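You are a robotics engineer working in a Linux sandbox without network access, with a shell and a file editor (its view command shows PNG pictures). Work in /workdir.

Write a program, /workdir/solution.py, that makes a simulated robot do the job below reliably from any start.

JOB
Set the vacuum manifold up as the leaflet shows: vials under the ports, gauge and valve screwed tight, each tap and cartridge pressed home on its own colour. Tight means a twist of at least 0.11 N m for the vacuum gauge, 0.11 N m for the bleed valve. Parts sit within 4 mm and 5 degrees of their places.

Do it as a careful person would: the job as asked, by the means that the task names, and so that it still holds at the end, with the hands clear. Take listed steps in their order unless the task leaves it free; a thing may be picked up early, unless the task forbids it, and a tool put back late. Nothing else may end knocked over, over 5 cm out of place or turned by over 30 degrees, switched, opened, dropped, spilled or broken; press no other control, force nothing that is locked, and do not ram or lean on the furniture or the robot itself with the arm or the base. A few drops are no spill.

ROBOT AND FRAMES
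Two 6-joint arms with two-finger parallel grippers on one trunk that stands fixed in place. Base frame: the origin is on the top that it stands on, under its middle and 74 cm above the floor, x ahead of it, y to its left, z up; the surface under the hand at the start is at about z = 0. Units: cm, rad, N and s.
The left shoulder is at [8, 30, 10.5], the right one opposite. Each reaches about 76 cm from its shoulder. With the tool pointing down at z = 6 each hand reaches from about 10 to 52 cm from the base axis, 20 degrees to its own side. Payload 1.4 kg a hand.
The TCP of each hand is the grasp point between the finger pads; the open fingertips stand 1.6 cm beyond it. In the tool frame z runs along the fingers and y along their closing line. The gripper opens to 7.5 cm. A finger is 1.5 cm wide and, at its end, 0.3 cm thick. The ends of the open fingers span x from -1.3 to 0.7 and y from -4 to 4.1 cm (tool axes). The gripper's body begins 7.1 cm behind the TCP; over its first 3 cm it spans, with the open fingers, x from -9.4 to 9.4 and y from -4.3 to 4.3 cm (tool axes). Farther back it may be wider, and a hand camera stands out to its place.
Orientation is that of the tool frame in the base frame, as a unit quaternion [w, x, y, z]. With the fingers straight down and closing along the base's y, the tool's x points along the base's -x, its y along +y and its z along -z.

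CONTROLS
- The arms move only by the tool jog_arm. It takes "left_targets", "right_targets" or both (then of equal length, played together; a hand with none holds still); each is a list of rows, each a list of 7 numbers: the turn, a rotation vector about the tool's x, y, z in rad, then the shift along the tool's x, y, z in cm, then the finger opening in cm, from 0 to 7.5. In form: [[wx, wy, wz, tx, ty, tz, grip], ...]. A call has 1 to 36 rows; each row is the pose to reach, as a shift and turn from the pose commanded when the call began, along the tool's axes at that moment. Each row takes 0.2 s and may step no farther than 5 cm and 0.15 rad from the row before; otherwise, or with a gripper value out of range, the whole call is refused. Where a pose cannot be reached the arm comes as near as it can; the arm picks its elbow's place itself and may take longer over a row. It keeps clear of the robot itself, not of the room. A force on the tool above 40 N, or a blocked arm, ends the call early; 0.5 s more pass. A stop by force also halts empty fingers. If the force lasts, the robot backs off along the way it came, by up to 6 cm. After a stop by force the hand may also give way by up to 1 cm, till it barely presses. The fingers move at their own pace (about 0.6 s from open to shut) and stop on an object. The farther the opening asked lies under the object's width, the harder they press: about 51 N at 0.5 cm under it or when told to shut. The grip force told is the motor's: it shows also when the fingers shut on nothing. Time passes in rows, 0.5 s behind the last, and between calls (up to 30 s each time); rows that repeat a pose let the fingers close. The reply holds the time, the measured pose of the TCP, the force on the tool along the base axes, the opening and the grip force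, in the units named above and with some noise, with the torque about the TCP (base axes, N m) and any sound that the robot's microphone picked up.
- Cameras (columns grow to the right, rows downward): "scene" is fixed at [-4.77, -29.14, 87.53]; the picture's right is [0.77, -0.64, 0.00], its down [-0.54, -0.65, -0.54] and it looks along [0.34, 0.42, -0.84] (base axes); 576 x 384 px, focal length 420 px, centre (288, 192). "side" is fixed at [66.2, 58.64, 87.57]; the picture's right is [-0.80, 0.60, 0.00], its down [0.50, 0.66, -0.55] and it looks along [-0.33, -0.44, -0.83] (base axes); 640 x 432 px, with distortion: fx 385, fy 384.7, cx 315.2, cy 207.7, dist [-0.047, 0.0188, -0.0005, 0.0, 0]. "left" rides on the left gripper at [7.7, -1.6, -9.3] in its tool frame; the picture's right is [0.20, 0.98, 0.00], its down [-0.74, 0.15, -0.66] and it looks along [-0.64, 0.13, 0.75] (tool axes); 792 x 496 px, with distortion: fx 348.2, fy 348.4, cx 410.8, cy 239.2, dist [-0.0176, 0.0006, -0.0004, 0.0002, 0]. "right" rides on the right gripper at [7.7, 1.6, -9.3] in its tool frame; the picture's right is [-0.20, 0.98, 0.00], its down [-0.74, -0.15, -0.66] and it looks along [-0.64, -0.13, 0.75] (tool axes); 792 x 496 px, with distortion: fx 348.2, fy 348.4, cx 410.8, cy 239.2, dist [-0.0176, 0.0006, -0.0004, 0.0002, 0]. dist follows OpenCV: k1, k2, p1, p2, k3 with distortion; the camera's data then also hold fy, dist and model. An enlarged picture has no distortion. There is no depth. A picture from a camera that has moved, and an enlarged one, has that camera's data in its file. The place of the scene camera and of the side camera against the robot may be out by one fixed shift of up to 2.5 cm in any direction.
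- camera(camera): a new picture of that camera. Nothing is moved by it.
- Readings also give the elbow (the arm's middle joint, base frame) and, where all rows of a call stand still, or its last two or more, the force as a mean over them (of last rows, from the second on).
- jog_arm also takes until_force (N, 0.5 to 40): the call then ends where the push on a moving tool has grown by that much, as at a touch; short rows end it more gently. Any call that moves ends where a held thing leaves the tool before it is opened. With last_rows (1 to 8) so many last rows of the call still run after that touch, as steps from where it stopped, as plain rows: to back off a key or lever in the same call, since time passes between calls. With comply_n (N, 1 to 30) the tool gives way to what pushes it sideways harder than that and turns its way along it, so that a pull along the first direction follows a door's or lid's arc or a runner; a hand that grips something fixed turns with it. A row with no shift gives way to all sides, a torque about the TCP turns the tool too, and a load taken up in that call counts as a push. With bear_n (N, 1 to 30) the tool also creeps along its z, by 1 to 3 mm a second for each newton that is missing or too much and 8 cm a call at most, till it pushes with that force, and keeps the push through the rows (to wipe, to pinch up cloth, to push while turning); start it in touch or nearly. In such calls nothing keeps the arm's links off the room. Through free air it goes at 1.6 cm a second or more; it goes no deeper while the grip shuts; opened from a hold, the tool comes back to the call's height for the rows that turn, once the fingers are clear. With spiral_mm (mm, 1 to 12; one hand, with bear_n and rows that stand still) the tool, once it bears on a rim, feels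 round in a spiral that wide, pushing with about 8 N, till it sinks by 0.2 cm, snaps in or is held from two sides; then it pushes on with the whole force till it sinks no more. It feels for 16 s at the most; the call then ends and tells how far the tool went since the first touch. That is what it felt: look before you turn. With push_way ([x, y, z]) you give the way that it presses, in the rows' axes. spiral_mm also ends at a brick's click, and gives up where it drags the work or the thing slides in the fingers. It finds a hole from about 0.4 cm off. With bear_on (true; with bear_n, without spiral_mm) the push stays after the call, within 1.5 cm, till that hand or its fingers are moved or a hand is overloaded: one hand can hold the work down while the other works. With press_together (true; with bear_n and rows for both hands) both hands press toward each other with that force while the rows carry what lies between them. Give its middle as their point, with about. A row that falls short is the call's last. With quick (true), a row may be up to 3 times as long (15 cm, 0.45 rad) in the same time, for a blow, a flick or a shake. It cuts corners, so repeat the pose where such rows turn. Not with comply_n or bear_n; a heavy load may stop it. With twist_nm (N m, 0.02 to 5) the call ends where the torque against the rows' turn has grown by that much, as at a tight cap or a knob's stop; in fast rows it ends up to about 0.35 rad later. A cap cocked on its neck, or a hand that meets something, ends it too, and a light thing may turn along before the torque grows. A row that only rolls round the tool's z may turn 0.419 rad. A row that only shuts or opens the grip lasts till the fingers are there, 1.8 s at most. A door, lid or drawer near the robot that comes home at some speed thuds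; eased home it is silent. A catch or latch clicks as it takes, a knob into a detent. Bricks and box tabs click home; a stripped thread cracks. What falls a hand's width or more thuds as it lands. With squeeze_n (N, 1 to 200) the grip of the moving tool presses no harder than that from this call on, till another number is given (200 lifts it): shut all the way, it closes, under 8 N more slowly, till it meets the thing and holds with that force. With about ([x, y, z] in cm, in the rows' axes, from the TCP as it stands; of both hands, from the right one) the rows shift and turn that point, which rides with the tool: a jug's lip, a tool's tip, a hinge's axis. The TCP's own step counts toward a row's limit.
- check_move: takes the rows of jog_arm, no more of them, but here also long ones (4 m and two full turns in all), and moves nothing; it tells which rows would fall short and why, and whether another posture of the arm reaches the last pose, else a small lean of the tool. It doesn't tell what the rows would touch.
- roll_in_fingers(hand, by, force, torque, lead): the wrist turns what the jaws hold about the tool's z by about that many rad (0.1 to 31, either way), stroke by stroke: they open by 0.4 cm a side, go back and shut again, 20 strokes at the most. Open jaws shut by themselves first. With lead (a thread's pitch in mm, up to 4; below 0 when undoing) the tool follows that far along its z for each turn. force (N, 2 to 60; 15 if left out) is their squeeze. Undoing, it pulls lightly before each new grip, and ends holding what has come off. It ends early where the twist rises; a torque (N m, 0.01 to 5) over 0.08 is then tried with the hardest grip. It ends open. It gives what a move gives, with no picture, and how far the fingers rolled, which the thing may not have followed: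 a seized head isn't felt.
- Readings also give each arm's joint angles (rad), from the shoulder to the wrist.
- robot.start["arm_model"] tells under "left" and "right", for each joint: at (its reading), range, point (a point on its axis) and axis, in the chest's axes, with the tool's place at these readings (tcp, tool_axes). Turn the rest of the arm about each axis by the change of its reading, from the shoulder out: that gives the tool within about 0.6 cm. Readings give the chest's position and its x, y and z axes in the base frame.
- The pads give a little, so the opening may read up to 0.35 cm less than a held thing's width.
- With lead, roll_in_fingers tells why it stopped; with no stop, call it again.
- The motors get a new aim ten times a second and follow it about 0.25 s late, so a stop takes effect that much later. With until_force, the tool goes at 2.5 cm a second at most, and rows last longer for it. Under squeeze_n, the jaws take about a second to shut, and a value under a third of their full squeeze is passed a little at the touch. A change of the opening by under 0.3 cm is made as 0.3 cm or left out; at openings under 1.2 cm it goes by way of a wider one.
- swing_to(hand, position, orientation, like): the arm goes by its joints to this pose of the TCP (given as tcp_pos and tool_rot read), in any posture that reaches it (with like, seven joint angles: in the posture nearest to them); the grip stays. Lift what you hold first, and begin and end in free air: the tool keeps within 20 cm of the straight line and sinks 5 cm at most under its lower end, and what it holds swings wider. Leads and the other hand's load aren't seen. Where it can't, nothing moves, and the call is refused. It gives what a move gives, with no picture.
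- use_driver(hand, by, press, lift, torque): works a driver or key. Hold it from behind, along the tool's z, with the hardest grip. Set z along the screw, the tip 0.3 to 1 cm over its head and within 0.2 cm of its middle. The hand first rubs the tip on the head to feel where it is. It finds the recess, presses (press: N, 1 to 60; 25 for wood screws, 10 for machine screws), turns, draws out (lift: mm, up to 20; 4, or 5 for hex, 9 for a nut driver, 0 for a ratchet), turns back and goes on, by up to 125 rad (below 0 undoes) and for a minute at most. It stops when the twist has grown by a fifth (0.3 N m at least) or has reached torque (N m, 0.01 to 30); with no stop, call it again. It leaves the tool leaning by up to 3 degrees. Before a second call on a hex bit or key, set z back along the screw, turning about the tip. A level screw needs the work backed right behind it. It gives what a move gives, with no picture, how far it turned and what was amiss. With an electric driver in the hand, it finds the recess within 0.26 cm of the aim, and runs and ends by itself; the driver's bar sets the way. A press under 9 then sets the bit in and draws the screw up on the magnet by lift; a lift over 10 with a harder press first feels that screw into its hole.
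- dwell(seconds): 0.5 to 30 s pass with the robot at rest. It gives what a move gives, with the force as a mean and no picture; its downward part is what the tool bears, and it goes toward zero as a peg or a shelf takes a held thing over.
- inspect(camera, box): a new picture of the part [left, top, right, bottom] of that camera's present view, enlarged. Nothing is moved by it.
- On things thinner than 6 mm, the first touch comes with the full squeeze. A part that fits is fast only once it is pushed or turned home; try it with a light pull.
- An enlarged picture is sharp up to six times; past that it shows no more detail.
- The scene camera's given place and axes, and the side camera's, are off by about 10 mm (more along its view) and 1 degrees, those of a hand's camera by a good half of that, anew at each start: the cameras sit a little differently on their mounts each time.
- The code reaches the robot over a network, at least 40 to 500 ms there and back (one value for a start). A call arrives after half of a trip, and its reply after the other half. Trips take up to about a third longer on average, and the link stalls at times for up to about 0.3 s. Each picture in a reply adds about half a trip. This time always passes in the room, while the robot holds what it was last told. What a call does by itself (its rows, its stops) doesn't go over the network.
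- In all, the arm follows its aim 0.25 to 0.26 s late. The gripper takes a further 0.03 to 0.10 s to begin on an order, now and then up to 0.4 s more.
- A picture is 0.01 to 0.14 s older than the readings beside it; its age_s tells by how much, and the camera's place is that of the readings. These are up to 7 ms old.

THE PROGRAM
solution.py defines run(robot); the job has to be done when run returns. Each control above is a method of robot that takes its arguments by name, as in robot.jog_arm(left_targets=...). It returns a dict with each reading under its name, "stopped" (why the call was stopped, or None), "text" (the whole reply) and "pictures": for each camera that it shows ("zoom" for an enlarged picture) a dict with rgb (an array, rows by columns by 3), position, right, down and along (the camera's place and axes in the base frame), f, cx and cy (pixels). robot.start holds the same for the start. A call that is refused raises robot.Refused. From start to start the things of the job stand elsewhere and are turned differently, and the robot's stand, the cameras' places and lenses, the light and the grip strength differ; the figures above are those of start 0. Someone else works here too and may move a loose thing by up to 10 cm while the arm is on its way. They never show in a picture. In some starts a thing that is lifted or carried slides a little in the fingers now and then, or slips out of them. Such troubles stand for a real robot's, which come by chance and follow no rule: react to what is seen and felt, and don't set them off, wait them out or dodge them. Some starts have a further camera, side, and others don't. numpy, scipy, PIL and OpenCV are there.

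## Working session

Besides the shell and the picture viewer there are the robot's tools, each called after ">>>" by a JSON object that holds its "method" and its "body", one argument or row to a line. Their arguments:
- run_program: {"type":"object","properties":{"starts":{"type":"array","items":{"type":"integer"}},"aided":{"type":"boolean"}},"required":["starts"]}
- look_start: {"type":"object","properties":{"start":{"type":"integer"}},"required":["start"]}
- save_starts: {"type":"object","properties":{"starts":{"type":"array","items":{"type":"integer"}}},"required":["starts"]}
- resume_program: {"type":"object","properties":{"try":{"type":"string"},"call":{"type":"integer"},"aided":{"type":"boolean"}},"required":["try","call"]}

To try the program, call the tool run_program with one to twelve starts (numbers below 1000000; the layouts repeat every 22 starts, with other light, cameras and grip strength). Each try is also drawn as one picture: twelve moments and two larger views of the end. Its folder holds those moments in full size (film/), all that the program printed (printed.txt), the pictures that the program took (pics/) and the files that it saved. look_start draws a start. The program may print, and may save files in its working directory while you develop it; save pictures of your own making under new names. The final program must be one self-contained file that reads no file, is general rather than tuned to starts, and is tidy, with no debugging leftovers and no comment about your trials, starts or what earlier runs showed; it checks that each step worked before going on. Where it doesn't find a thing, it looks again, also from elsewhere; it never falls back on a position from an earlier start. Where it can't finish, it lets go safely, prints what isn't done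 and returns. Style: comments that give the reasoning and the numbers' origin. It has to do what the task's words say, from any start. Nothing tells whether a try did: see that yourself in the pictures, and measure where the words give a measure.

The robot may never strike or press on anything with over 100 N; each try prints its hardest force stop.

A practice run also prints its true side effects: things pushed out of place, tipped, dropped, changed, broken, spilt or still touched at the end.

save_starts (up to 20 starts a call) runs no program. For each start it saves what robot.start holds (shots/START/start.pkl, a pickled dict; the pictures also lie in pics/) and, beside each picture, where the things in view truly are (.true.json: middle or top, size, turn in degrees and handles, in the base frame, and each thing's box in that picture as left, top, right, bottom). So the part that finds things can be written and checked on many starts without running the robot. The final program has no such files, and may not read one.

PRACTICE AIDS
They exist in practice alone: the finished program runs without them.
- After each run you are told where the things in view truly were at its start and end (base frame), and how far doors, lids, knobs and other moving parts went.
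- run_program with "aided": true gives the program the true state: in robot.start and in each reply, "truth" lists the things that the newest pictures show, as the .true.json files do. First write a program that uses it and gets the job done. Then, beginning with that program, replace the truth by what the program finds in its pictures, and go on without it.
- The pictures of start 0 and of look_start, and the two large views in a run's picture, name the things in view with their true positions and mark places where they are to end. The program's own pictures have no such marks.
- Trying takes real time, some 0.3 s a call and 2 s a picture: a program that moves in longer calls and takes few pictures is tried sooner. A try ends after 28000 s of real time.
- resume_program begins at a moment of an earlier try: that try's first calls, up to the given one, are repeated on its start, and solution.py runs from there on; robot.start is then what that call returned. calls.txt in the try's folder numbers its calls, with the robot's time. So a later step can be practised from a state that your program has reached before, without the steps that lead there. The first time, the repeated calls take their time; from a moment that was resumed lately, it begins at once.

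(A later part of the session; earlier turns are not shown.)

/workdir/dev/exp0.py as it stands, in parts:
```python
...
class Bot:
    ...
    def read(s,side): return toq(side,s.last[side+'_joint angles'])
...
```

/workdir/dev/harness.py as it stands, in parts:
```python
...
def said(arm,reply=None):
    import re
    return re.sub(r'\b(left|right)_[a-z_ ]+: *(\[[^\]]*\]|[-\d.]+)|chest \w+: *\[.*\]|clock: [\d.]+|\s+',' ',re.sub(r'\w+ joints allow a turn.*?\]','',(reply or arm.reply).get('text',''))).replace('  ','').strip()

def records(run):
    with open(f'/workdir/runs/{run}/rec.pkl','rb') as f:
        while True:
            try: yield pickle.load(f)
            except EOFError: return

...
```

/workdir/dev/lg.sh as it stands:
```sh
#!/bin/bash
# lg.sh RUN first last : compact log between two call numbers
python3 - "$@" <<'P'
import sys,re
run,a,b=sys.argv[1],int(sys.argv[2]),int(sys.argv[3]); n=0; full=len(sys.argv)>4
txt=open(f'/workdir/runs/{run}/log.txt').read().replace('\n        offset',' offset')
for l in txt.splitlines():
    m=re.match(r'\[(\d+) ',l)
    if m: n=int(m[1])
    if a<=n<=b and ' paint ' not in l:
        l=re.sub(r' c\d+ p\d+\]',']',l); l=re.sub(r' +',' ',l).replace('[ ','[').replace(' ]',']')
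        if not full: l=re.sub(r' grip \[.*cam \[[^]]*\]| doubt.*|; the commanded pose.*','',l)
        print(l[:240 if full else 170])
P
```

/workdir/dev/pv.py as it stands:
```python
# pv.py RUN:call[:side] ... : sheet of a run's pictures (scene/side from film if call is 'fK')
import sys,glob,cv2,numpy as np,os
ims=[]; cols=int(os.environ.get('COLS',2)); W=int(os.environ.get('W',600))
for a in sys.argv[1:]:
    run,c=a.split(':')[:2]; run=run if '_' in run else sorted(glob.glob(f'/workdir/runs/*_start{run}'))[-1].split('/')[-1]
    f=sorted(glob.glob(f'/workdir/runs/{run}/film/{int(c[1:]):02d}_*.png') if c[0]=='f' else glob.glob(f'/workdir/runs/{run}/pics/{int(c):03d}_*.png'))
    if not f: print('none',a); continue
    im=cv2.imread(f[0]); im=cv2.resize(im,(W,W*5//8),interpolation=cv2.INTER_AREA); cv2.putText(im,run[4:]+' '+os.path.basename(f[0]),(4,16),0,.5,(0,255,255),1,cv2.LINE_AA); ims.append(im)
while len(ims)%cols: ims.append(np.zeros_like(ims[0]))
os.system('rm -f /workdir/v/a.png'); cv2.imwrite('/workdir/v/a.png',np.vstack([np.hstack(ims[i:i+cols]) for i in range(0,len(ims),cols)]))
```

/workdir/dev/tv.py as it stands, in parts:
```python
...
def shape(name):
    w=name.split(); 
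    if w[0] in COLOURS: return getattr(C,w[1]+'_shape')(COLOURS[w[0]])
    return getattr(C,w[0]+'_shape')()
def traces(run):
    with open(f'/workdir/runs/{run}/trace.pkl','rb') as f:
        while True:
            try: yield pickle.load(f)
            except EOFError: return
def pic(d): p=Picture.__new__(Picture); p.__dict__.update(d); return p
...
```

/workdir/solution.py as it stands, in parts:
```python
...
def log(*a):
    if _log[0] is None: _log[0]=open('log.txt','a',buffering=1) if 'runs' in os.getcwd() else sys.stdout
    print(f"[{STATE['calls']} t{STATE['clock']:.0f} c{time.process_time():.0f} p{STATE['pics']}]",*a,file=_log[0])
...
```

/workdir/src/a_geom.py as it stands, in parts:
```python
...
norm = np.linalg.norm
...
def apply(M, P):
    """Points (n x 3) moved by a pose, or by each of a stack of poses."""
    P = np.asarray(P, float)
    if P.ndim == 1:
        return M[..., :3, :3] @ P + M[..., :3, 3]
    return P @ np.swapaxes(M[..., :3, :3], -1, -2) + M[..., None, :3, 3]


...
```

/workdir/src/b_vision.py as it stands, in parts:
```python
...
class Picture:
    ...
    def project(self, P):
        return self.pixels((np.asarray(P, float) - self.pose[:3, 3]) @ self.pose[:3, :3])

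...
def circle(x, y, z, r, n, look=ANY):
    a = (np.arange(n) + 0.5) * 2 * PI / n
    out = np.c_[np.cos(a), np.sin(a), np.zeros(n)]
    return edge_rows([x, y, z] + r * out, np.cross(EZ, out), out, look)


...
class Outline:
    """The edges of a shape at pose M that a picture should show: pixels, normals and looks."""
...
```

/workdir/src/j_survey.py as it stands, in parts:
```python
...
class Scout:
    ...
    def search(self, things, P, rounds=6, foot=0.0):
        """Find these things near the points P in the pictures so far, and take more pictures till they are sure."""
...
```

View /workdir/v/a.png

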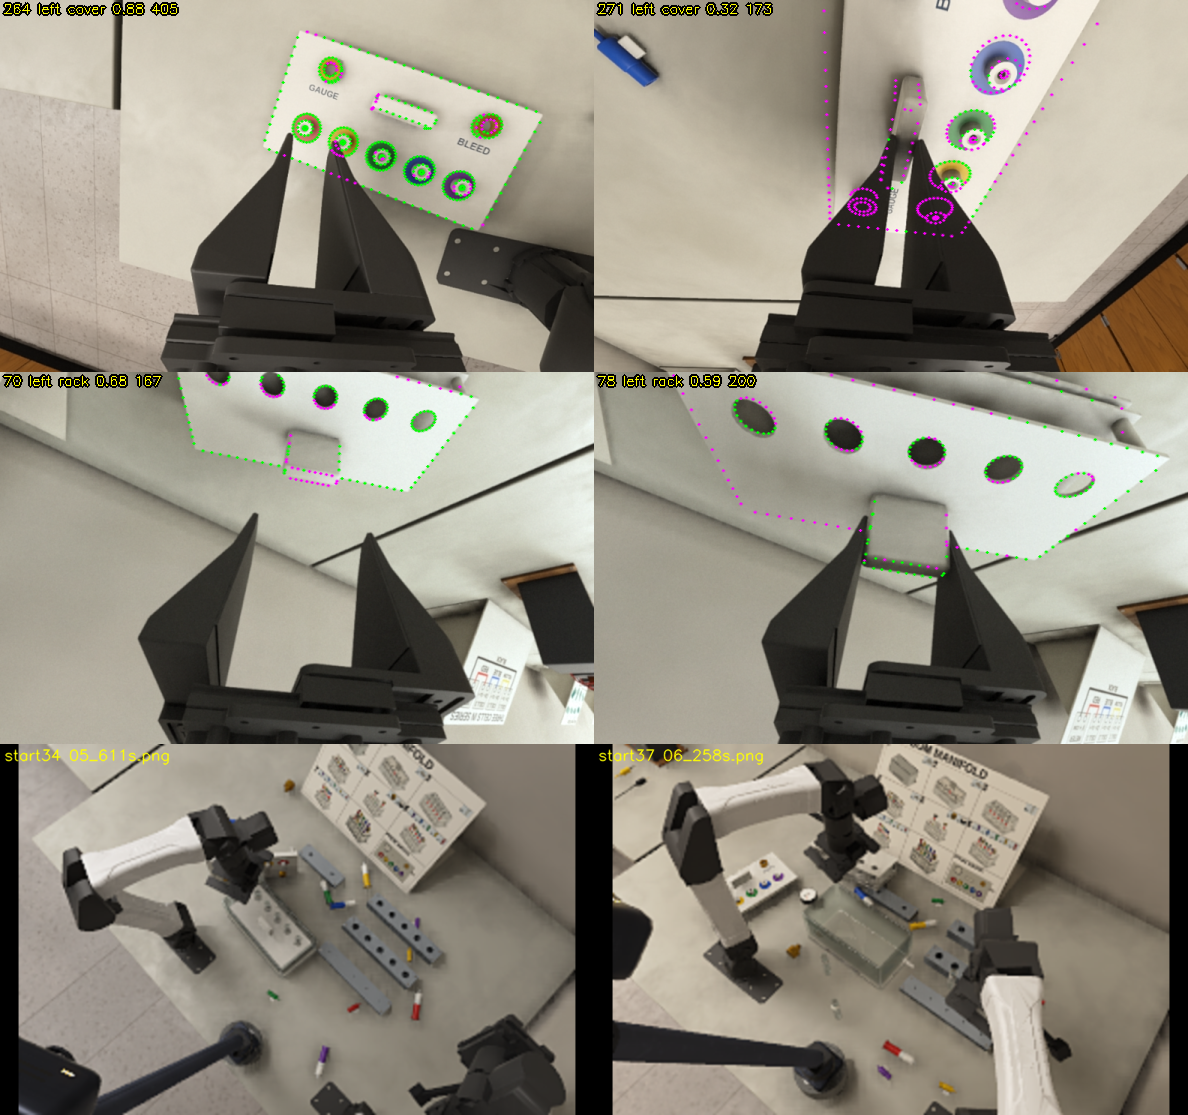

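```bash
cd /workdir/runs; python3 - <<'E'
import re,glob,numpy as np
for n in range(33,44):
    txt=open(f'014_start{n}/log.txt').read().splitlines(); who='';out=[];takes=0;first=False
    for l in txt:
        m=re.search(r'^\[(\d+).*take (.*?) (left|right) slant (\d+) width ([\d.]+)',l)
        if m: who=f'{m[2]} s{m[4]} w{m[5]}'
        m=re.search(r'^\[(\d+).*in hand ([\d.]+) \d+ \[(.*?)\]',l)
        if m:
            v=np.array(m[3].split(),float); takes+=1; first=True
            if np.linalg.norm(v[3:])>.55 or np.abs(v[:3]).max()>5 or float(m[2])<.4: out.append(f'{m[1]}:{who} sc{m[2]} {v[:3].round(0)}{v[3:].round(1)}')
        m=re.search(r'^\[(\d+).*measure \[\(([\d.]+),.* grip \[(.*?)\]',l)
        if m and first:
            first=False; v=np.array(m[3].split(),float)
            if np.linalg.norm(v[3:])>.45 or np.abs(v[:3]).max()>5 or float(m[2])<.35: out.append(f'{m[1]}:M {who} sc{m[2]} {v[:3].round(0)}{v[3:].round(1)}')
    print(n,takes,re.sub(r'\. |\.\]| +',lambda m:']' if m[0]=='.]' else ' ',' | '.join(out)))
E
```

```text
33 40 170:vial 3 s30 w1.6 sc0.85 [-0 -9  0][0  0  0.2] | 545:valve s56 w2.64 sc0.37 [ 0 -0 -0][ 0 -0  0] | 547:valve s56 w2.64 sc0.38 [ 0 -0 -0][-0 -0  0]
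34 14 93:M rack s20 w1.1 sc0.78 [ 0  0 -0][ 0  0  -0.5] | 271:cover s0 w1.1 sc0.32 [ 0  5 -1][ 0.4 -0.4 1.5]
35 34 
36 31 192:vial 4 s30 w1.6 sc0.64 [-0  5  0][-0.1 -0  0.1] | 558:M vial 1 s10 w1.6 sc0.93 [-0 -3 -0][ 0.6 -0  0.2] | 630:M vial 4 s20 w1.6 sc0.69 [-6 -1  0][ 0.2 -0.8 -0 ]
37 1 
38 33 115:M rack s20 w4.29 sc0.61 [ 4 -0 -0][ 0  0.5 -0.5] | 339:M vial 5 s20 w1.6 sc0.6 [-4 -2  0][ 0.3 -0.7 -0 ] | 852:cover s40 w1.1 sc0.35 [-0  0 -0][ 0.2 -0  -0.1] | 854:cover s40 w1.1 sc0.35 [-2 -1 -0][-0  0  -0.1]
39 26 
40 21 92:M rack s20 w4.29 sc0.64 [ 2 -1  0][ 0.1 0.2 -0.5]
41 31 
42 19 472:cover s20 w1.1 sc0.64 [-3  3 -1][ 0.9 -0  1.3] | 736:cover s10 w1.1 sc0.4 [ 1  2 -1][ 0.7 -0.2 0.6]
43 12 81:rack s20 w1.1 sc0.06 [-0  0  0][ 0 -0  0] | 87:M rack s20 w1.1 sc0.19 [0 0 0][0 0 0] | 235:rack s20 w1.1 sc0.11 [-0  3  0][-0 -0 -0]
```

```bash
cd /workdir/runs; ../dev/lg.sh 014_start36 158 330 | head -64
```

```text
[158 t404] measure [(0.78, 73, 0), (0.57, 100, 1), (0.57, 175, 0), (0.54, 91, 2)] offset [-0.03 0.02 0.2] tilt [-0.3 1.4] yaw 19.2
[158 t404] SET vial 3
[158 t404] PLAN vial 4 1.9
[161 t409] take vial 4 left slant 20 width 1.6 open 3.4 askew 0 score 0.53 156 moved [2.07 -0.75 0.22] at [52.1 14.16 3.81]
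[169 t419] close on [0.11 0.03 -0.09] [0.21 0.01 0.36] spare 0.9
[177 t429] close on [0.03 -0.1 -0.57] [-0.06 -0.11 -0.21] spare 0.9
[178 t432] opening 0.0 want 1.6
[180 t434] TROUBLE the jaws have not shut on the vial 4 as they should
[180 t434] PLAN vial 4 2.0
[182 t437] take vial 4 left slant 30 width 1.6 open 3.4 askew 0 score 0.82 152 moved [-1.92 0.73 -0.16] at [54.17 13.41 4.02]
[189 t447] close on [0.03 0.2 -0.8] [-0.05 -0.03 -0.08] spare 0.9
[190 t450] opening 1.44 want 1.6
[192 t451] in hand 0.64 120 [-0.5 5.2 0.2 -0.1 -0. 0.06] opening 1.44
[195 t466] post right 364 77 worth 1.07 far 34 up 0.21
[196 t466] in hand 0.62 119 [0.1 0.4 -0.1 -0.04 0.01 0.04] opening 1.44
[199 t469] measure [(0.61, 110, 0), (0.68, 160, 1), (0.8, 205, 3), (0.4, 122, 1)] offset [0.01 0.17 5.47] tilt [0.4 -0.] yaw -53.0
[202 t474] peck 0 start [0.03 0.01 0.13] left [0.18 0.27 4.49] force [-2. -1. 13.3]
[204 t474] measure [(0.7, 110, 0), (0.66, 145, 1), (0.8, 201, 4), (0.33, 117, 1)] offset [0.04 0.29 4.72] tilt [-0.7 -1.9] yaw -53.8
[207 t478] peck 1 start [-0.03 -0.04 -0.08] left [-0.02 0.12 3.06] force [2.2 -2.2 2.4]
[208 t480] down [0.16 0.85 0.58] force [1.5 -1. 10.7]
[213 t485] measure [(0.61, 92, 2), (0.59, 115, 2), (0.72, 196, 3), (0.39, 100, 0)] offset [0.07 0.68 0.27] tilt [0.7 -4.9] yaw -51.6
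[213 t485] TROUBLE the vial 4 does not sit in its place
[213 t485] PLAN vial 4 2.1
[216 t490] take vial 4 left slant 10 width 1.6 open 2.8 askew 0 score 0.79 90 moved [-0.09 0.18 0.01] at [27.62 11.75 5.07]
[219 t494] close on [0.09 0.07 -0.04] [0.09 0.07 -0.04] spare 0.6
[220 t496] opening 1.5 want 1.6
[222 t498] in hand 0.83 100 [-0.3 3.9 0.1 0.14 0.01 -0.1] opening 1.5
[223 t503] post right stays 394 109 worth 1.47 far 34 up 0.21
[224 t503] in hand 0.79 119 [-0.5 -1.7 0.1 -0.02 0. 0.1] opening 1.5
[227 t506] measure [(0.45, 110, 0), (0.17, 155, 0), (0.23, 207, 0), (0.58, 118, 2)] offset [-0.31 -0.3 5.63] tilt [1.5 2.4] yaw -102.7
[227 t506] TROUBLE the manifold is not where it was seen
[234 t524] big tank 0.33 518 (array([40.44, 7.81]), -88)
[238 t534] big tank 0.4 929 (array([30.15, 2.22]), 95)
[240 t544] post right 242 22 worth 0.83 far 37 up 0.4
[241 t544] in hand 0.49 118 [0.2 -0.9 -0. -0.04 0.01 -0.01] opening 1.5
[244 t546] measure [(0.6, 107, 0), (0.09, 151, 1), (0.2, 172, 0), (0.61, 115, 0)] offset [0.05 -0.03 5.26] tilt [0.2 0.7] yaw -102.1
[244 t546] TROUBLE the manifold is not where it was seen
[251 t571] big tank 0.27 344 (array([39.43, 19.07]), 94)
[261 t597] big tank 0.27 956 (array([39.43, 18.94]), -87)
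[271 t625] big tank 0.28 1171 (array([39.45, 18.89]), -86)
[281 t664] TROUBLE the manifold was not found
[281 t664] stage vial 4 8 cost 3.4 [34. 59.98 3.75] slope 1.0
[283 t669] in hand 0.86 116 [0.1 -2.6 -0. 0.08 -0.01 0.09] opening 1.47
[286 t675] PLAN vial 1 2.3
[289 t683] take vial 1 right slant 30 width 1.6 open 3.4 askew 0 score 0.8 157 moved [0.06 -0.08 -0.02] at [16.22 -20.6 3.81]
[291 t687] close on [-0.04 -0.06 0.08] [-0.04 -0.06 0.08] spare 0.9
[292 t690] opening 1.44 want 1.6
[294 t691] in hand 0.78 120 [-0.4 -0.4 0.2 -0.03 0.01 0.08] opening 1.44
[297 t707] post left 171 11 worth 0.88 far 33 up 0.44
[298 t707] in hand 0.79 115 [-0. 1.9 0.1 -0.16 -0.02 -0.03] opening 1.44
[301 t710] measure [(0.95, 108, 0), (0.3, 66, 7), (0.42, 151, 28), (0.96, 47, 1)] offset [0.1 -0.05 4.77] tilt [-0.8 0.9] yaw 149.1
[301 t710] TROUBLE the manifold is not where it was seen
[308 t728] big tank 0.42 489 (array([40.04, 16.98]), 94)
[312 t737] big tank 0.26 1014 (array([40.03, 16.94]), 94)
[321 t760] big tank 0.23 1697 (array([40.68, 13.14]), -90)
```

```bash
cd /workdir/dev; python tv.py 014_start36 204,212,213,216,226,227 2 raw
```

```text
(no output)
```

View /workdir/v/a.png

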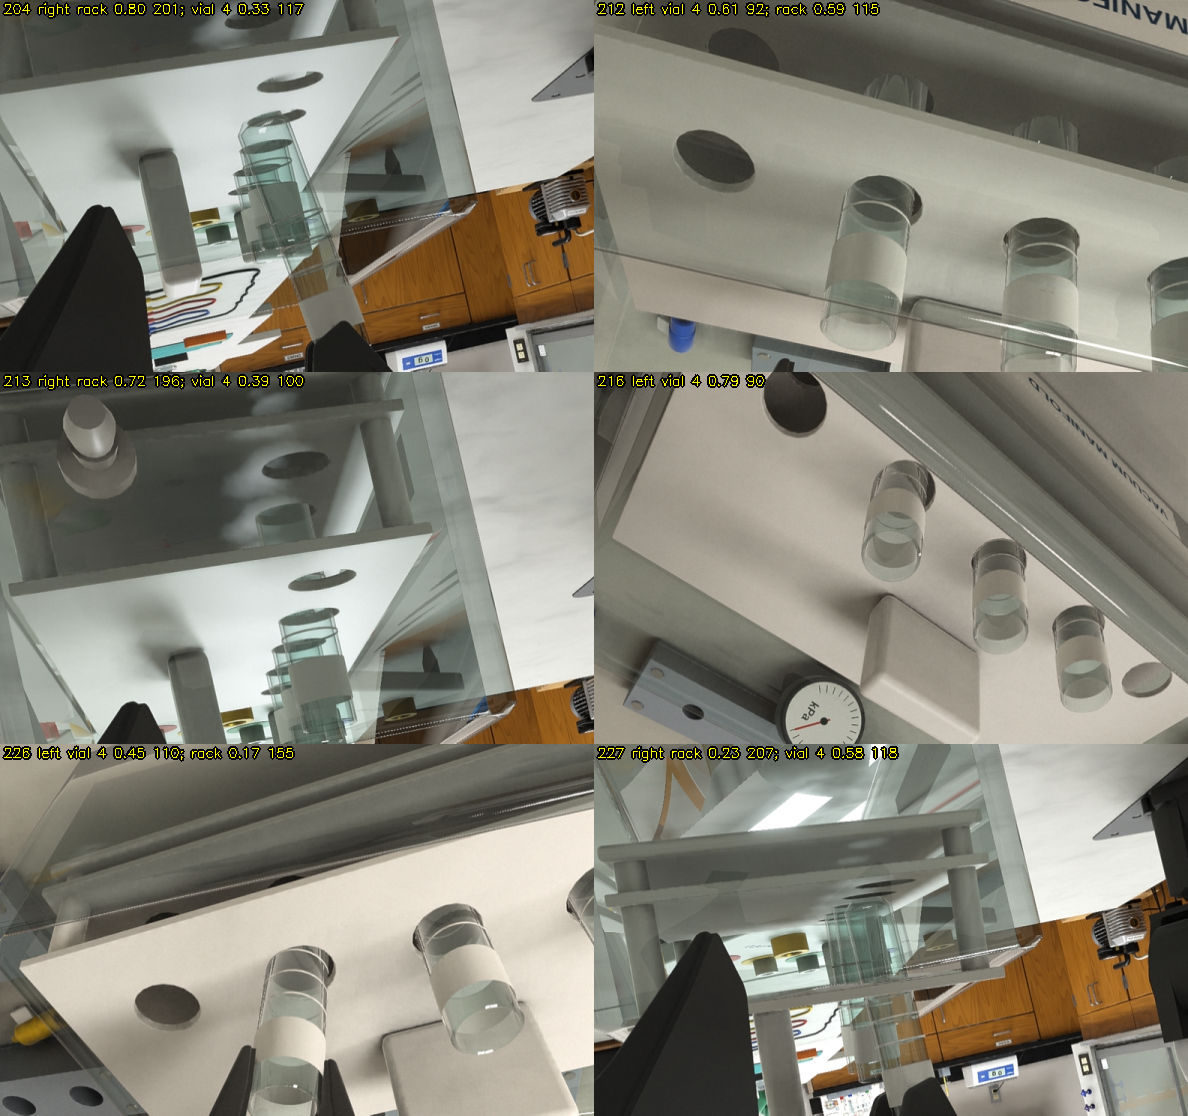

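```bash
cd /workdir/runs; ../dev/lg.sh 014_start43 70 150 | head -24; echo; ../dev/lg.sh 014_start40 80 150 | head -24; echo;  ../dev/lg.sh 014_start35 70 150 | head -30
```

```text
[71 t249] parts [('vial 5', 0.38)] 1
[71 t249] missing ['unseen']
[71 t249] PLAN rack 5.5
[73 t263] take rack left slant 20 width 1.1 open 1.6 askew 0 score 0.69 160 moved [-0.17 0.09 -0.] at [49.5 47.42 4.]
[78 t272] close on [-0.22 -0.09 -0.14] [0.08 0.05 -0.15] spare 0.9
[79 t274] opening 1.16 want 1.1
[81 t276] in hand 0.06 126 [-0. 0.4 0. 0.01 -0. 0.01] opening 1.12
[84 t293] post right 356 46 worth 0.79 far 30 up 0.44
[87 t295] measure [(0.19, 122, 0), (0.0, 0, 0), (0.71, 130, 0), (0.15, 222, 1)] offset [1.81 -1.61 12.21] tilt [-4.7 4.1] yaw -0.1
[90 t298] measure [(0.17, 122, 0), (0.0, 0, 0), (0.73, 128, 0), (0.13, 223, 1)] offset [1.69 -1.48 12.08] tilt [-4.5 3.1] yaw -0.1
[93 t302] measure [(0.18, 119, 1), (0.0, 0, 0), (0.76, 129, 0), (0.15, 223, 0)] offset [1.65 -1.48 12.14] tilt [-4.4 3.3] yaw 0.2
[98 t312] peck 0 start [2.03 -0.82 1.82] left [1.52 -1.49 11.96] force [-5. 2. 35.7]
[100 t312] measure [(0.17, 123, 0), (0.0, 0, 0), (0.72, 132, 0), (0.16, 225, 0)] offset [1.55 -1.5 11.97] tilt [-4.5 6.7] yaw 0.8
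[106 t325] peck 1 start [2.06 -0.97 1.79] left [1.62 -1.58 11.96] force [-1.6 2.3 38.3]
[108 t325] measure [(0.15, 122, 0), (0.0, 0, 0), (0.73, 132, 0), (0.18, 224, 0)] offset [1.62 -1.54 11.97] tilt [-4.4 6.6] yaw 1.2
[114 t338] peck 2 start [2.04 -0.82 1.68] left [1.59 -1.65 11.94] force [-2.8 1.7 39.1]
[116 t338] measure [(0.18, 121, 0), (0.0, 0, 0), (0.71, 131, 0), (0.2, 224, 1)] offset [1.64 -1.6 11.94] tilt [-4.5 6.5] yaw 1.0
[122 t350] peck 3 start [1.96 -1.22 1.87] left [1.53 -1.66 11.98] force [-0.9 2.2 38.7]
[124 t350] measure [(0.15, 122, 0), (0.0, 0, 0), (0.73, 130, 0), (0.16, 225, 1)] offset [1.55 -1.62 11.96] tilt [-4. 6.9] yaw 0.8
[130 t363] peck 4 start [2.21 -0.9 1.75] left [1.59 -1.58 11.93] force [-2.3 1.3 38.7]
[132 t363] measure [(0.16, 123, 0), (0.0, 0, 0), (0.74, 130, 0), (0.19, 224, 1)] offset [1.58 -1.57 11.91] tilt [-4.7 6.5] yaw 0.7
[138 t376] peck 5 start [1.86 -0.91 1.79] left [1.49 -1.64 11.94] force [-1. 2.2 39.4]
[140 t376] measure [(0.17, 121, 0), (0.0, 0, 0), (0.74, 129, 0), (0.2, 225, 2)] offset [1.54 -1.56 11.92] tilt [-4.3 6.4] yaw 0.7
[146 t388] peck 6 start [2.05 -1.07 1.75] left [1.56 -1.62 11.94] force [-2.7 0.7 37.]

[80 t240] close on [-0.13 -0.02 -0.7] [-0.17 -0.04 -0.44] spare 0.9
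[83 t244] close on [-0.08 -0.06 -0.85] [-0.03 -0.03 0.04] spare 0.9
[84 t245] opening 4.37 want 4.29
[86 t247] in hand 0.61 168 [-1.2 -0.4 -0.1 0.06 0.01 -0.05] opening 4.37
[89 t265] post right 257 6 worth 0.41 far 35 up 0.46
[92 t266] measure [(0.64, 167, 5), (0.0, 0, 0), (0.72, 29, 0), (0.73, 135, 2)] offset [0.25 0.24 9.41] tilt [-1.3 -1.3] yaw 0.2
[95 t267] measure [(0.65, 167, 0), (0.0, 0, 0), (0.63, 63, 0), (0.76, 114, 2)] offset [0.08 0.23 10.43] tilt [-0. -0.2] yaw -0.5
[100 t273] peck 0 start [-0.02 0.08 -0.24] left [0.21 -0.11 8.97] force [3.3 -6.1 9.7]
[102 t273] measure [(0.65, 170, 0), (0.0, 0, 0), (0.67, 27, 1), (0.76, 134, 0)] offset [0.19 -0.38 9.07] tilt [0.1 0.5] yaw -0.8
[104 t277] peck 1 start [-0.04 0.04 0.11] left [0.12 -0.17 9.18] force [4.1 -5.2 10.2]
[106 t277] measure [(0.63, 169, 0), (0.0, 0, 0), (0.69, 26, 0), (0.74, 136, 1)] offset [0.2 -0.17 9.2] tilt [0.2 -0.4] yaw 0.2
[112 t284] peck 2 start [0.01 0.1 0.01] left [-0.24 0.03 9.1] force [3.8 -5.1 10.]
[114 t284] measure [(0.62, 169, 0), (0.0, 0, 0), (0.62, 24, 0), (0.74, 137, 0)] offset [-0.16 -0.13 9.13] tilt [0.7 0.5] yaw 0.5
[116 t288] peck 3 start [-0.02 0.04 -0.1] left [-0.14 -0.07 9.05] force [3.2 -4.7 10.1]
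[118 t288] measure [(0.65, 169, 0), (0.0, 0, 0), (0.6, 25, 0), (0.75, 136, 0)] offset [-0.12 -0.27 9.15] tilt [0.4 0.4] yaw 0.1
[124 t296] peck 4 start [0.14 -0.03 0.11] left [0.45 -0.04 9.18] force [4.7 -3.5 9.4]
[126 t296] measure [(0.63, 169, 0), (0.0, 0, 0), (0.65, 31, 0), (0.75, 136, 1)] offset [0.57 -0.05 9.14] tilt [0.1 -0.3] yaw -0.6
[132 t304] peck 5 start [0.03 -0. 0.12] left [-0.4 0.21 9.25] force [4.4 -3.1 9.6]
[134 t304] measure [(0.64, 169, 0), (0.0, 0, 0), (0.62, 24, 0), (0.74, 138, 1)] offset [-0.39 0.26 9.2] tilt [0.8 -1.5] yaw 0.5
[140 t311] peck 6 start [0.07 -0.06 0.23] left [0. 0.16 8.85] force [3.2 -4.9 8.]
[142 t311] measure [(0.7, 169, 1), (0.0, 0, 0), (0.62, 24, 0), (0.74, 137, 0)] offset [0.1 -0.31 8.97] tilt [0.1 2.2] yaw -0.4
[146 t317] peck 7 start [0.02 -0.04 0.16] left [-0.05 0.16 9.05] force [3.6 -4.1 8.8]
[148 t317] measure [(0.72, 169, 0), (0.0, 0, 0), (0.62, 24, 0), (0.74, 136, 1)] offset [-0.06 -0.07 9.06] tilt [0.6 1.2] yaw 0.2
[149 t318] TROUBLE the rack does not go in

[73 t218] big leaflet 0.52 324 (array([59.07, 9.72]), 1)
[73 t218] big tank 0.6 1424 (array([19.57, 4.67]), 127)
[73 t218] big rack 0.68 1204 (array([39.79, 52.83]), 59)
[73 t218] parts [('vial 5', 0.5)] 1
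[77 t258] parts [('vial 5', 0.5)] 1
[77 t258] missing ['unseen']
[77 t258] PLAN rack 6.8
[79 t276] post left 241 120 worth 0.73 far 32 up 0.86
[80 t276] take rack left slant 10 width 1.1 open 2.9 askew 0 score 0.85 218 moved [-0.03 -0.07 0.04] at [39.79 52.83 4.]
[86 t290] close on [0.13 0.07 -0.02] [-0.06 -0.03 -0.07] spare 0.9
[87 t292] opening 0.0 want 1.1
[89 t296] TROUBLE the jaws have not shut on the rack as they should
[89 t296] PLAN rack 7.1
[91 t298] take rack left slant 30 width 1.1 open 2.9 askew 0 score 0.61 138 moved [-2.09 -0.6 -0.09] at [39.76 52.76 4.04]
[93 t304] close on [0.02 -0.06 -0.09] [0.02 -0.06 -0.09] spare 0.9
[94 t306] opening 0.0 want 1.1
[96 t309] TROUBLE the jaws have not shut on the rack as they should
[96 t309] PLAN rack 7.2
[97 t316] post left 231 120 worth 0.67 far 37 up 0.99
[98 t316] take rack left slant 40 width 1.1 open 2.9 askew 0 score 0.46 209 moved [-0.07 -0.08 -0.] at [37.67 52.16 3.95]
[103 t329] close on [-0.08 0.22 -0.06] [-0.12 -0.02 -0.22] spare 0.9
[104 t331] opening 0.0 want 1.1
[106 t335] TROUBLE the jaws have not shut on the rack as they should
[106 t335] PLAN rack 7.5
[108 t338] take rack left slant 0 width 1.1 open 2.9 askew 0 score 0.49 138 moved [0.06 -0.03 0.01] at [37.6 52.08 3.95]
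[113 t346] close on [0.06 0.02 -0.35] [-0.23 -0.1 -0.17] spare 0.9
[114 t348] opening 0.0 want 1.1
[116 t352] TROUBLE the jaws have not shut on the rack as they should
[116 t352] PLAN rack 8.3
[119 t359] take rack left slant 0 width 4.29 open 6.1 askew 0 score 0.32 186 moved [0.04 0.04 -0.] at [37.67 52.05 3.96]
```

```bash
cd /workdir/dev; python tv.py 014_start43 73,81,87 3; cp ../v/a.png /tmp/a1.png; python tv.py 014_start35 80,91,98 3; cp ../v/a.png /tmp/a2.png; python tv.py 014_start40 94,95,102 3; python -c "
import cv2,numpy as np
ims=[cv2.imread(f) for f in ('/tmp/a1.png','/tmp/a2.png','/workdir/v/a.png')]; w=min(i.shape[1] for i in ims)
cv2.imwrite('/workdir/v/a.png',cv2.resize(np.vstack([i[:,:w] for i in ims]),None,fx=1.25,fy=1.25))"
```

```text
(no output)
```

View /workdir/v/a.png

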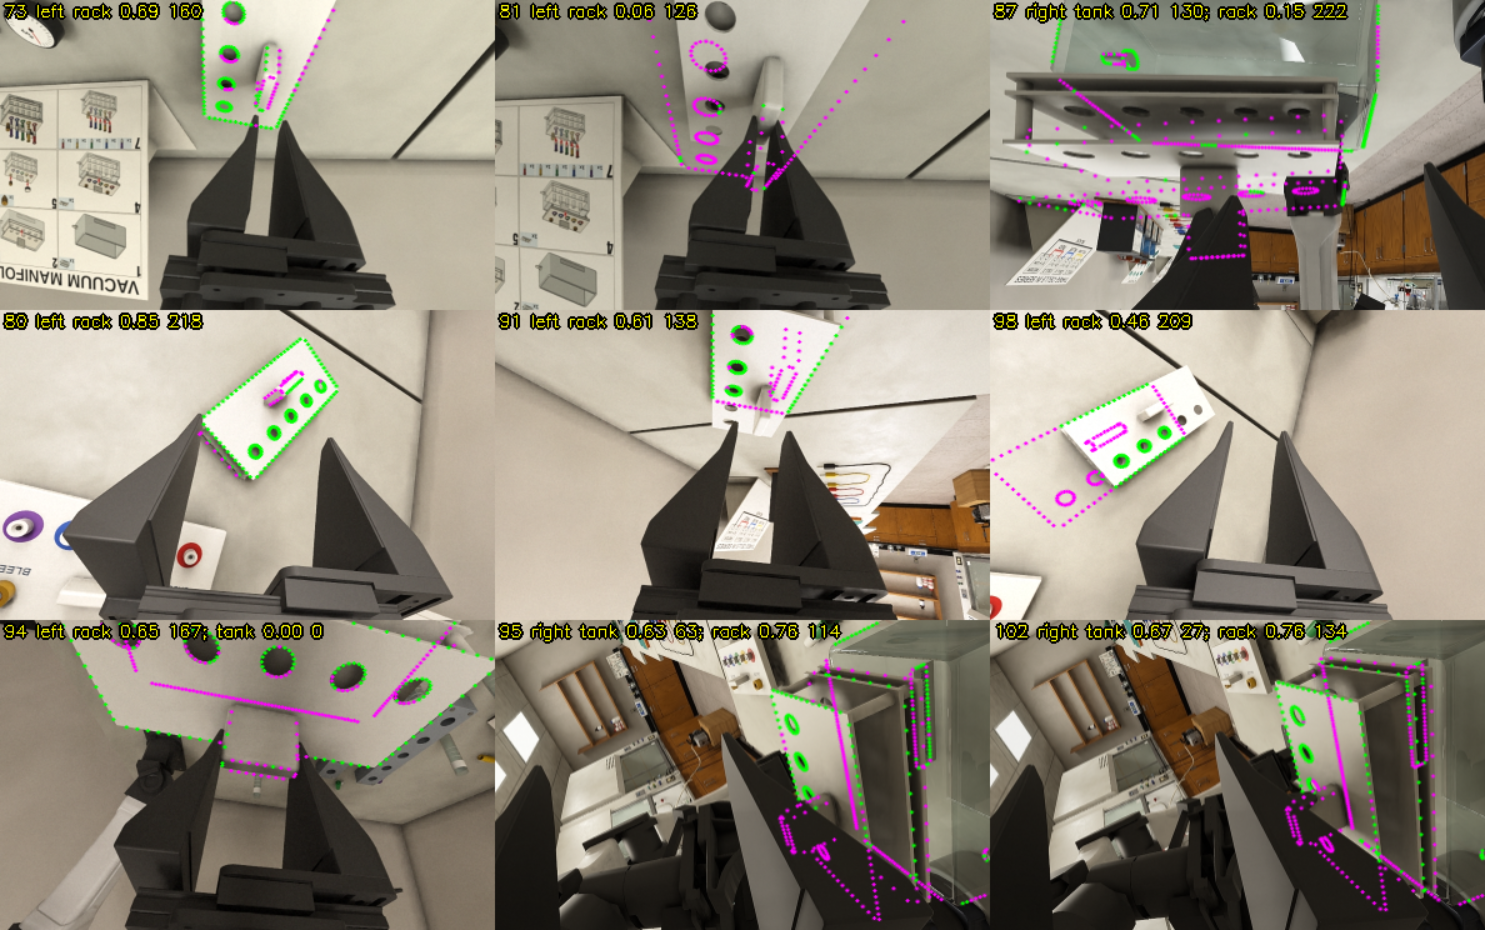

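```bash
cd /workdir/dev; cat > z1.py <<'E'
from tv import *
ims=[]
for run,call in (('014_start43',73),('014_start35',80),('014_start43',81),('014_start34',271)):
    for c,tag,d,items in traces(run):
        if c==call:
            p=pic(d); name,M=items[0]; uv=p.project(apply(M,np.array([[0,1.28,7.]])))[0] if hasattr(p,'project') else None
            u,v=np.ravel(uv)[:2].astype(int); k=3; u=np.clip(u,100,692); v=np.clip(v,80,416)
            im=cv2.resize(p.rgb[v-80:v+80,u-100:u+100,::-1],None,fx=k,fy=k,interpolation=cv2.INTER_CUBIC)
            for q in Outline(p,shape(name),M).uv: cv2.circle(im,tuple(((q-[u-100,v-80]+.5)*k).round().astype(int).tolist()),1,(255,0,255),-1)
            ims.append(im); break
cv2.imwrite('/workdir/v/a.png',np.vstack([np.hstack(ims[:2]),np.hstack(ims[2:])]))
E
python z1.py; cat ../src/b_vision.py | sed -n 150,338p
```

```text
            out[near] = np.minimum(out[near], s.entry(P[near], eye, skin))
    return out


def hidden(solids, P, eye, skin=0.03):
    return free_sight(solids, P, eye, skin) < 1


# An edge is a table with a row for each point on it: place, tangent, the way out, what lies inside.
NO_EDGES = np.zeros((0, 13))


def edge_rows(P, tangent, out, look):
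    return np.hstack([np.broadcast_to(v, (len(P), np.shape(v)[-1])) for v in (P, tangent, out, look)])


def moved_edges(M, rows):
    return np.hstack([apply(M, rows[:, :3]), rows[:, 3:6] @ M[:3, :3].T, rows[:, 6:9] @ M[:3, :3].T, rows[:, 9:]])


def line(a, b, n, out=EZ, look=ANY):
    a, b = np.array(a, float), np.array(b, float)
    return edge_rows(a + np.outer((np.arange(n) + 0.5) / n, b - a), unit(b - a), out, look)


def circle(x, y, z, r, n, look=ANY):
    a = (np.arange(n) + 0.5) * 2 * PI / n
    out = np.c_[np.cos(a), np.sin(a), np.zeros(n)]
    return edge_rows([x, y, z] + r * out, np.cross(EZ, out), out, look)


def rectangle(x, y, z, nx, ny, look=ANY, corner=0.3):
    """A level rectangle, without its corners, which are rounded."""
    return np.vstack([line([x[0] + corner, y[k], z], [x[1] - corner, y[k], z], nx, (2 * k - 1) * EY, look)
                      for k in (0, 1)] +
                     [line([x[k], y[0] + corner, z], [x[k], y[1] - corner, z], ny, (2 * k - 1) * EX, look)
                      for k in (0, 1)])


def flanks(eye, z0, z1, r0, r1, n, look=ANY, x=0.0, y=0.0):
    """The two outlines of a cone along z, as seen from eye."""
    v = eye - [x, y, z0]
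    cos = (r0 + (r1 - r0) / (z1 - z0) * v[2]) / max(np.hypot(v[0], v[1]), 1e-6)
    if abs(cos) >= 0.98:
        return NO_EDGES
    rows = []
    for a in np.arctan2(v[1], v[0]) + np.arccos(cos) * np.array([-1, 1]):
        out = np.array([np.cos(a), np.sin(a), 0])
        rows.append(line([x, y, z0] + r0 * out, [x, y, z1] + r1 * out, n, out, look))
    return np.vstack(rows)


class Shape:
    """A thing's solids and edges in its own frame. curved(eye) gives the edges that depend on the view;
    faint is the least contrast that counts as an edge."""

    def __init__(self, solids, edges=(), curved=None, faint=1.0, clear=False):
        self.solids, self.curved, self.faint, self.clear = list(solids), curved, faint, clear
        self.edges = np.vstack([NO_EDGES, *edges])

    def seen_from(self, eye):
        rows = self.edges if self.curved is None else np.vstack([self.edges, self.curved(eye)])
        return rows if self.clear else rows[~hidden(self.solids, rows[:, :3], eye)]

    def placed(self, M):
        return [s.moved(M) for s in self.solids]


class Outline:
    """The edges of a shape at pose M that a picture should show: pixels, normals and looks."""

    def __init__(self, picture, shape, M, screens=()):
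        self.picture, self.faint = picture, shape.faint
        rows = shape.seen_from(apply(inv(M), picture.pose[:3, 3]))
        self.all = len(rows)
        to_camera = inv(picture.pose) @ M
        P = apply(to_camera, rows[:, :3])
        keep = (P[:, 2] > 2) & picture.inside(picture.pixels(P))
        keep[keep] = ~hidden(screens, apply(M, rows[keep, :3]), picture.pose[:3, 3], -0.1)
        self.rows = rows[keep]
        self.points, self.look = self.rows[:, :3], self.rows[:, 9:]
        self.scale = picture.f / P[keep, 2].mean() if keep.any() else 1         # px for a cm
        self.place(M)

    def place(self, M):
        to_camera = inv(self.picture.pose) @ M
        self.uv, along, out = self.picture.pixels(apply(to_camera, np.vstack(
            [self.points, self.points + 0.01 * self.rows[:, 3:6], self.points + 0.01 * self.rows[:, 6:9]]))
        ).reshape(3, -1, 2)
        normal = unit((along - self.uv)[:, ::-1] * [1, -1])
        self.normal = normal * np.where((normal * (out - self.uv)).sum(1) < 0, -1, 1)[:, None]

    def contrast(self, reach, step=0.5):
        """How well the picture shows each edge at offsets along its normal (1: a fair edge)."""
        gap = max(1, round(1 / step))
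        offsets = np.arange(-round(reach / step) - 2 * gap, round(reach / step) + 2 * gap + 1) * step
        v = self.picture.at(self.uv[:, None] + offsets[:, None] * self.normal[:, None])
        change = v[:, gap:-3 * gap] - v[:, 3 * gap:-gap]
        # In the shade a colour is faint, but its share of the brightness stays. Where that share steps, so does an edge.
        hue = (v[..., 1:3] * self.look[:, None, 1:3]).sum(2) / (v[..., 0] + 12)
        any_step = ~self.look.any(1)[:, None] | (hue[:, :-4 * gap] > np.maximum(hue[:, 4 * gap:], 0) + 0.07)
        strength = np.where(any_step, norm(change[..., :3], axis=2), (change * self.look[:, None]).sum(2))
        # A fair edge steps by 5 % of the brightness round it, and by more than the grain.
        return offsets[2 * gap:-2 * gap], strength / (2.5 + 0.05 * v[:, 2 * gap:-2 * gap, 0]) / self.faint

    def match(self, reach):
        """For each point the offset (px) of the edge that it most likely is, and whether there is one."""
        offsets, c = self.contrast(reach + 0.5, max(0.5, reach / 16))
        peak = (c[:, 1:-1] >= c[:, :-2]) & (c[:, 1:-1] > c[:, 2:]) & (c[:, 1:-1] > 1)
        merit = peak * np.sqrt(np.abs(c[:, 1:-1])) * np.exp(-0.5 * (offsets[1:-1] / (0.7 * reach)) ** 2)
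        k, i = np.arange(len(c)), merit.argmax(1) + 1
        a, b, d = c[k, i - 1], c[k, i], c[k, i + 1]
        fine = 0.5 * (a - d) / np.minimum(a - 2 * b + d, -1e-6) * (offsets[1] - offsets[0])
        return offsets[i] + np.clip(fine, -1, 1), peak.any(1)

    def support(self, moves, slack, count):
        """How well the picture shows about count of the edges, give or take slack, after each of these moves (px)."""
        pick = slice(None, None, max(1, len(self.points) // count))
        uv, normal, look = self.uv[pick] + moves[:, None], self.normal[pick] * slack * 0.8, self.look[pick]
        a, b = self.picture.at(uv - normal), self.picture.at(uv + normal)
        c = np.where(look.any(1), ((a - b) * look).sum(2), 0.6 * norm((a - b)[..., :3], axis=2))
        return np.tanh(np.maximum(c, -2) / (2.5 + 0.025 * (a + b)[..., 0]) / (3 * self.faint)).mean(1)

    def jacobian(self, M):
        """Pixels along the normal for each unit of a twist in the shape's frame."""
        to_camera = inv(self.picture.pose) @ M
        P = apply(to_camera, self.points)
        g = self.normal * self.picture.f / P[:, 2:]
        g = np.c_[g, -(g * P[:, :2]).sum(1) / P[:, 2]] @ to_camera[:3, :3]
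        return np.c_[np.cross(self.points, g), g]


class Fit:
    """pose; info: what the pictures tell about it; seen: edge points in view; score: the share found."""

    def __init__(self, M, info, seen, score):
        self.pose, self.info, self.seen, self.score = M, info, seen, score


def fit(shape, M, pictures, prior, reaches, screens=lambda picture: (), mean=None):
    """Move a shape from M till its edges lie on the pictures' edges. prior: covariance round mean (or M).
    reaches: how far (cm, but 2 px at least) an edge is sought in each round."""
    mean = M if mean is None else mean
    stiffness = np.linalg.inv(prior)
    for n, reach in enumerate(reaches):
        if n % 2 == 0:
            outlines = [o for o in (Outline(p, shape, M, screens(p)) for p in pictures) if len(o.points) > 3]
        if not outlines:
            return Fit(M, np.zeros((6, 6)), 0, 0.0)
        rows, seen = [], 0
        for o in outlines:
            o.place(M)
            pixels = np.clip(reach * o.scale, 2, 60)
            offset, ok = o.match(pixels)
            rows.append(np.c_[o.jacobian(M), offset, np.full(len(ok), pixels)][ok])
            seen += len(ok)
        rows = np.vstack(rows)
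        J, error, pixels = rows[:, :6], rows[:, 6], rows[:, 7]
        back, x = to_twist(inv(M) @ mean), np.zeros(6)
        # Neighbouring points err alike, so each counts as no better than 1.5 px.
        for width in (0.5, 0.35, 0.25, 0.25, 0.25):
            weight = 1 / (1 + ((error - J @ x) / (width * pixels)) ** 2) ** 2 / np.maximum(1.5, pixels / 2) ** 2
            info = J.T @ (J * weight[:, None])
            x = np.linalg.solve(info + stiffness, J.T @ (weight * error) + stiffness @ back)
        M = M @ from_twist(x)
    return Fit(trued(M), info, seen, (np.abs(error - J @ x) < pixels / 2).sum() / seen)


def narrowing(first, last):
    """Reaches for a fit, each two thirds of the one before."""
    return np.geomspace(max(first, last), last, 2 + int(np.log(max(first / last, 1)) / 0.4))


def slide(shape, M, picture, reach, screens=(), keep=1):
    """Poses that show the shape slid across the picture (by up to reach cm) onto the best matches."""
    o = Outline(picture, shape, M, screens)
    if len(o.points) < 8:
        return [M]
    reach *= o.scale
    step = max(1.5, reach / 14)
    grid = np.arange(-reach, reach + 0.1, step)
    moves = np.stack(np.meshgrid(grid, grid), -1).reshape(-1, 2)
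    merit = o.support(moves, step, 150)
    out = []
    for _ in range(keep):
        best = moves[merit.argmax()]
        merit[norm(moves - best, axis=1) < 3 * step] = -1
        out.append(shift(picture.pose[:3, :2] @ best / o.scale) @ M)
    return out
```

View /workdir/v/a.png

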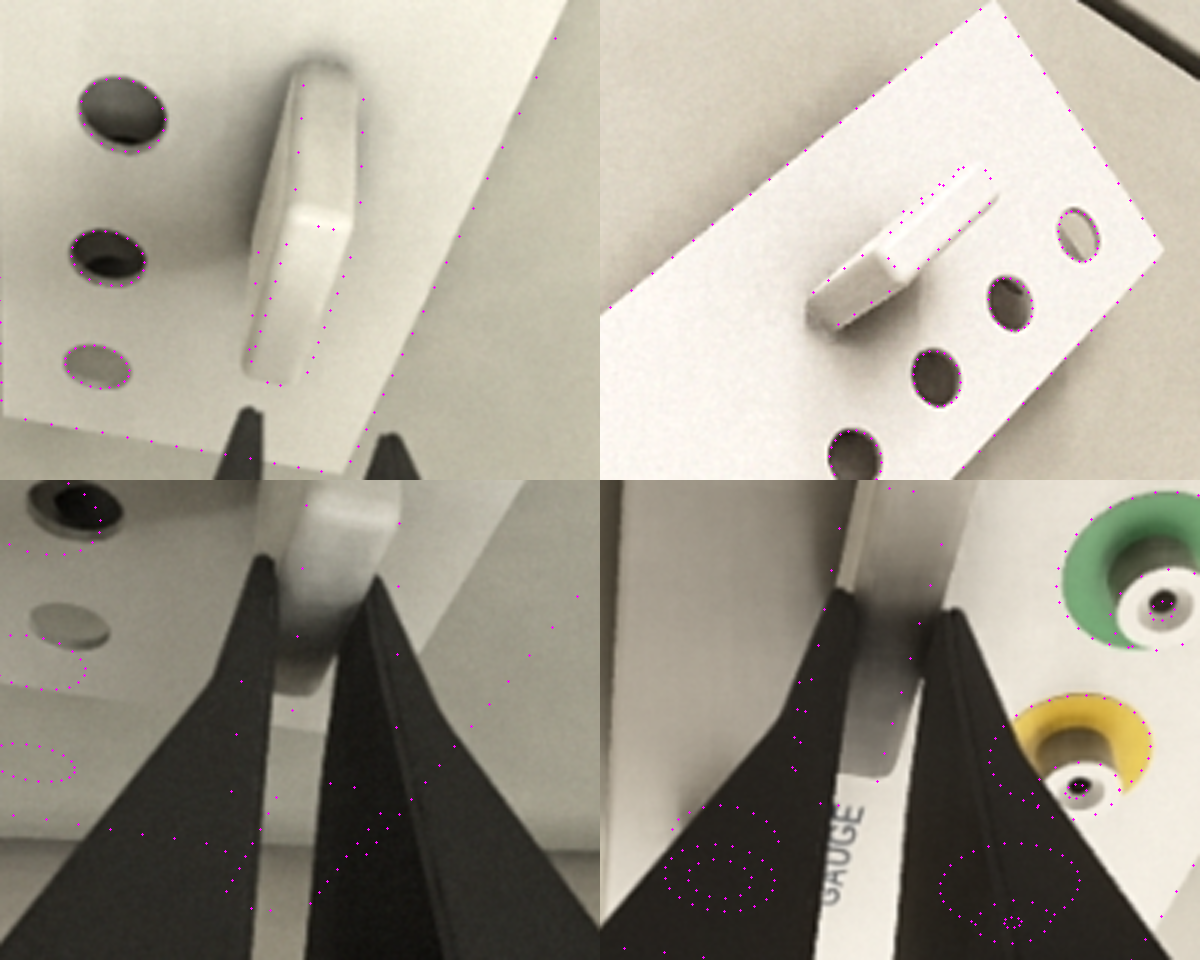

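```bash
cd /workdir/dev; cat > r3.py <<'E'
from harness import *
import re
for n in range(33,44):
    run=f'014_start{n}'; R={r[0]:r for r in records(run)}; txt=open(f'/workdir/runs/{run}/log.txt').read().splitlines(); who=None; out=[]
    for l in txt:
        m=re.search(r'take (.*?) (left|right) slant (\d+) width ([\d.]+)',l)
        if m: who=m
        m=re.search(r'^\[(\d+).*opening ([\d.]+) want',l)
        if m and who[1] in('rack','cover') and float(m[2])>.5:
            c=int(m[1]); s=who[2]
            f=lambda k:R[k][3].get(s+'_gripper_force'); o=lambda k:R[k][3].get(s+'_opening'); fz=lambda k:R[k][3].get(s+'_wrist_force')[2]
            out.append(f"{c}:{who[1]} F{f(c):.0f}>{f(c+1):.0f} o{o(c)}>{o(c+1)} dt{R[c][3]['clock']-R[c-1][3]['clock']:.1f} fz{fz(c):.0f}>{fz(c+1):.0f}")
    print(n,' | '.join(out[:5]))
E
python r3.py; python - <<'E'
import sys; sys.path.insert(0,'/workdir/dev')
from harness import *
R={r[0]:r for r in records('014_start34')}
print(said(None,R[272][3])[:900])
E
```

```text
33 92:rack F54>54 o1.18>1.18 dt1.7 fz1>-6 | 279:cover F54>54 o1.18>1.18 dt1.6 fz5>-8
34 86:rack F50>50 o1.15>1.15 dt1.2 fz2>-5 | 269:cover F50>50 o1.19>1.15 dt1.1 fz4>-7
35 129:rack F48>48 o1.18>1.18 dt1.8 fz5>-6 | 145:rack F47>47 o1.18>1.18 dt1.8 fz-0>-6 | 305:cover F46>46 o1.18>1.18 dt1.6 fz3>-6
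36 90:rack F53>53 o1.15>1.15 dt1.3 fz2>-6 | 823:cover F54>52 o1.19>1.19 dt1.2 fz-1>-6 | 858:cover F53>53 o1.19>1.19 dt1.2 fz0>-8 | 881:cover F53>54 o1.19>1.19 dt1.2 fz2>-7 | 907:cover F53>53 o1.19>1.19 dt1.2 fz4>-10
37 76:rack F46>46 o4.37>4.37 dt1.4 fz0>-6
38 93:rack F55>55 o1.18>1.18 dt1.2 fz0>-6 | 108:rack F54>55 o4.35>4.35 dt1.2 fz4>-7 | 512:cover F55>55 o1.18>1.18 dt1.2 fz4>-8 | 634:cover F55>55 o1.18>1.18 dt1.2 fz4>-8 | 741:cover F55>55 o5.18>5.18 dt1.2 fz3>-8
39 102:rack F55>55 o4.37>4.37 dt1.8 fz1>-6 | 290:cover F54>55 o1.18>1.18 dt1.3 fz0>-7
40 84:rack F48>47 o4.37>4.37 dt1.6 fz1>-7 | 219:rack F49>49 o1.18>1.18 dt1.5 fz3>-4 | 446:cover F46>47 o1.18>1.18 dt1.2 fz2>-8 | 569:cover F48>48 o1.18>1.18 dt1.2 fz3>-7
41 88:rack F49>49 o1.18>1.18 dt2.0 fz0>-6 | 104:rack F49>48 o1.18>1.18 dt2.0 fz4>-5 | 299:cover F49>49 o1.18>1.18 dt1.6 fz4>-8
42 92:rack F51>51 o4.37>4.37 dt1.8 fz-0>-6 | 255:cover F51>51 o1.17>1.17 dt1.4 fz0>-6 | 354:cover F51>51 o1.17>1.17 dt1.3 fz3>-6 | 470:cover F50>51 o1.17>1.17 dt1.2 fz8>-7 | 550:cover F51>51 o1.17>1.17 dt1.3 fz3>-6
43 79:rack F51>51 o1.16>1.12 dt1.6 fz2>-5 | 470:rack F51>51 o1.16>1.16 dt1.6 fz-1>-6 | 484:rack F51>51 o4.36>4.36 dt1.8 fz-0>-6 | 498:cover F52>51 o1.2>1.2 dt1.6 fz3>-7
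stopped in row 29 (left hand): the held thing left the tool; the commanded pose is now the measured one
```

```bash
cd /workdir/dev; W=640 python pv.py 34:302 34:309 37:86 37:88 ; ../dev/lg.sh 014_start34 272 330 | head
```

```text
[272 t569] STOPPED jog_arm stopped in row 29 (left hand): the held thing left the tool
[272 t569] TROUBLE the left arm stopped: stopped in row 29 (left hand): the held thing left the tool
[282 t591] big cover 0.03 287 (array([40.99, -5.45]), -91)
[286 t601] big cover 0.09 670 (array([36.69, 2.5]), 91)
[292 t619] big cover 0.12 838 (array([36.84, -1.8]), 91)
[318 t692] big cover 0.08 859 (array([36.16, -5.95]), 91)
[327 t719] big cover 0.1 1535 (array([45.07, -6.]), 90)
```

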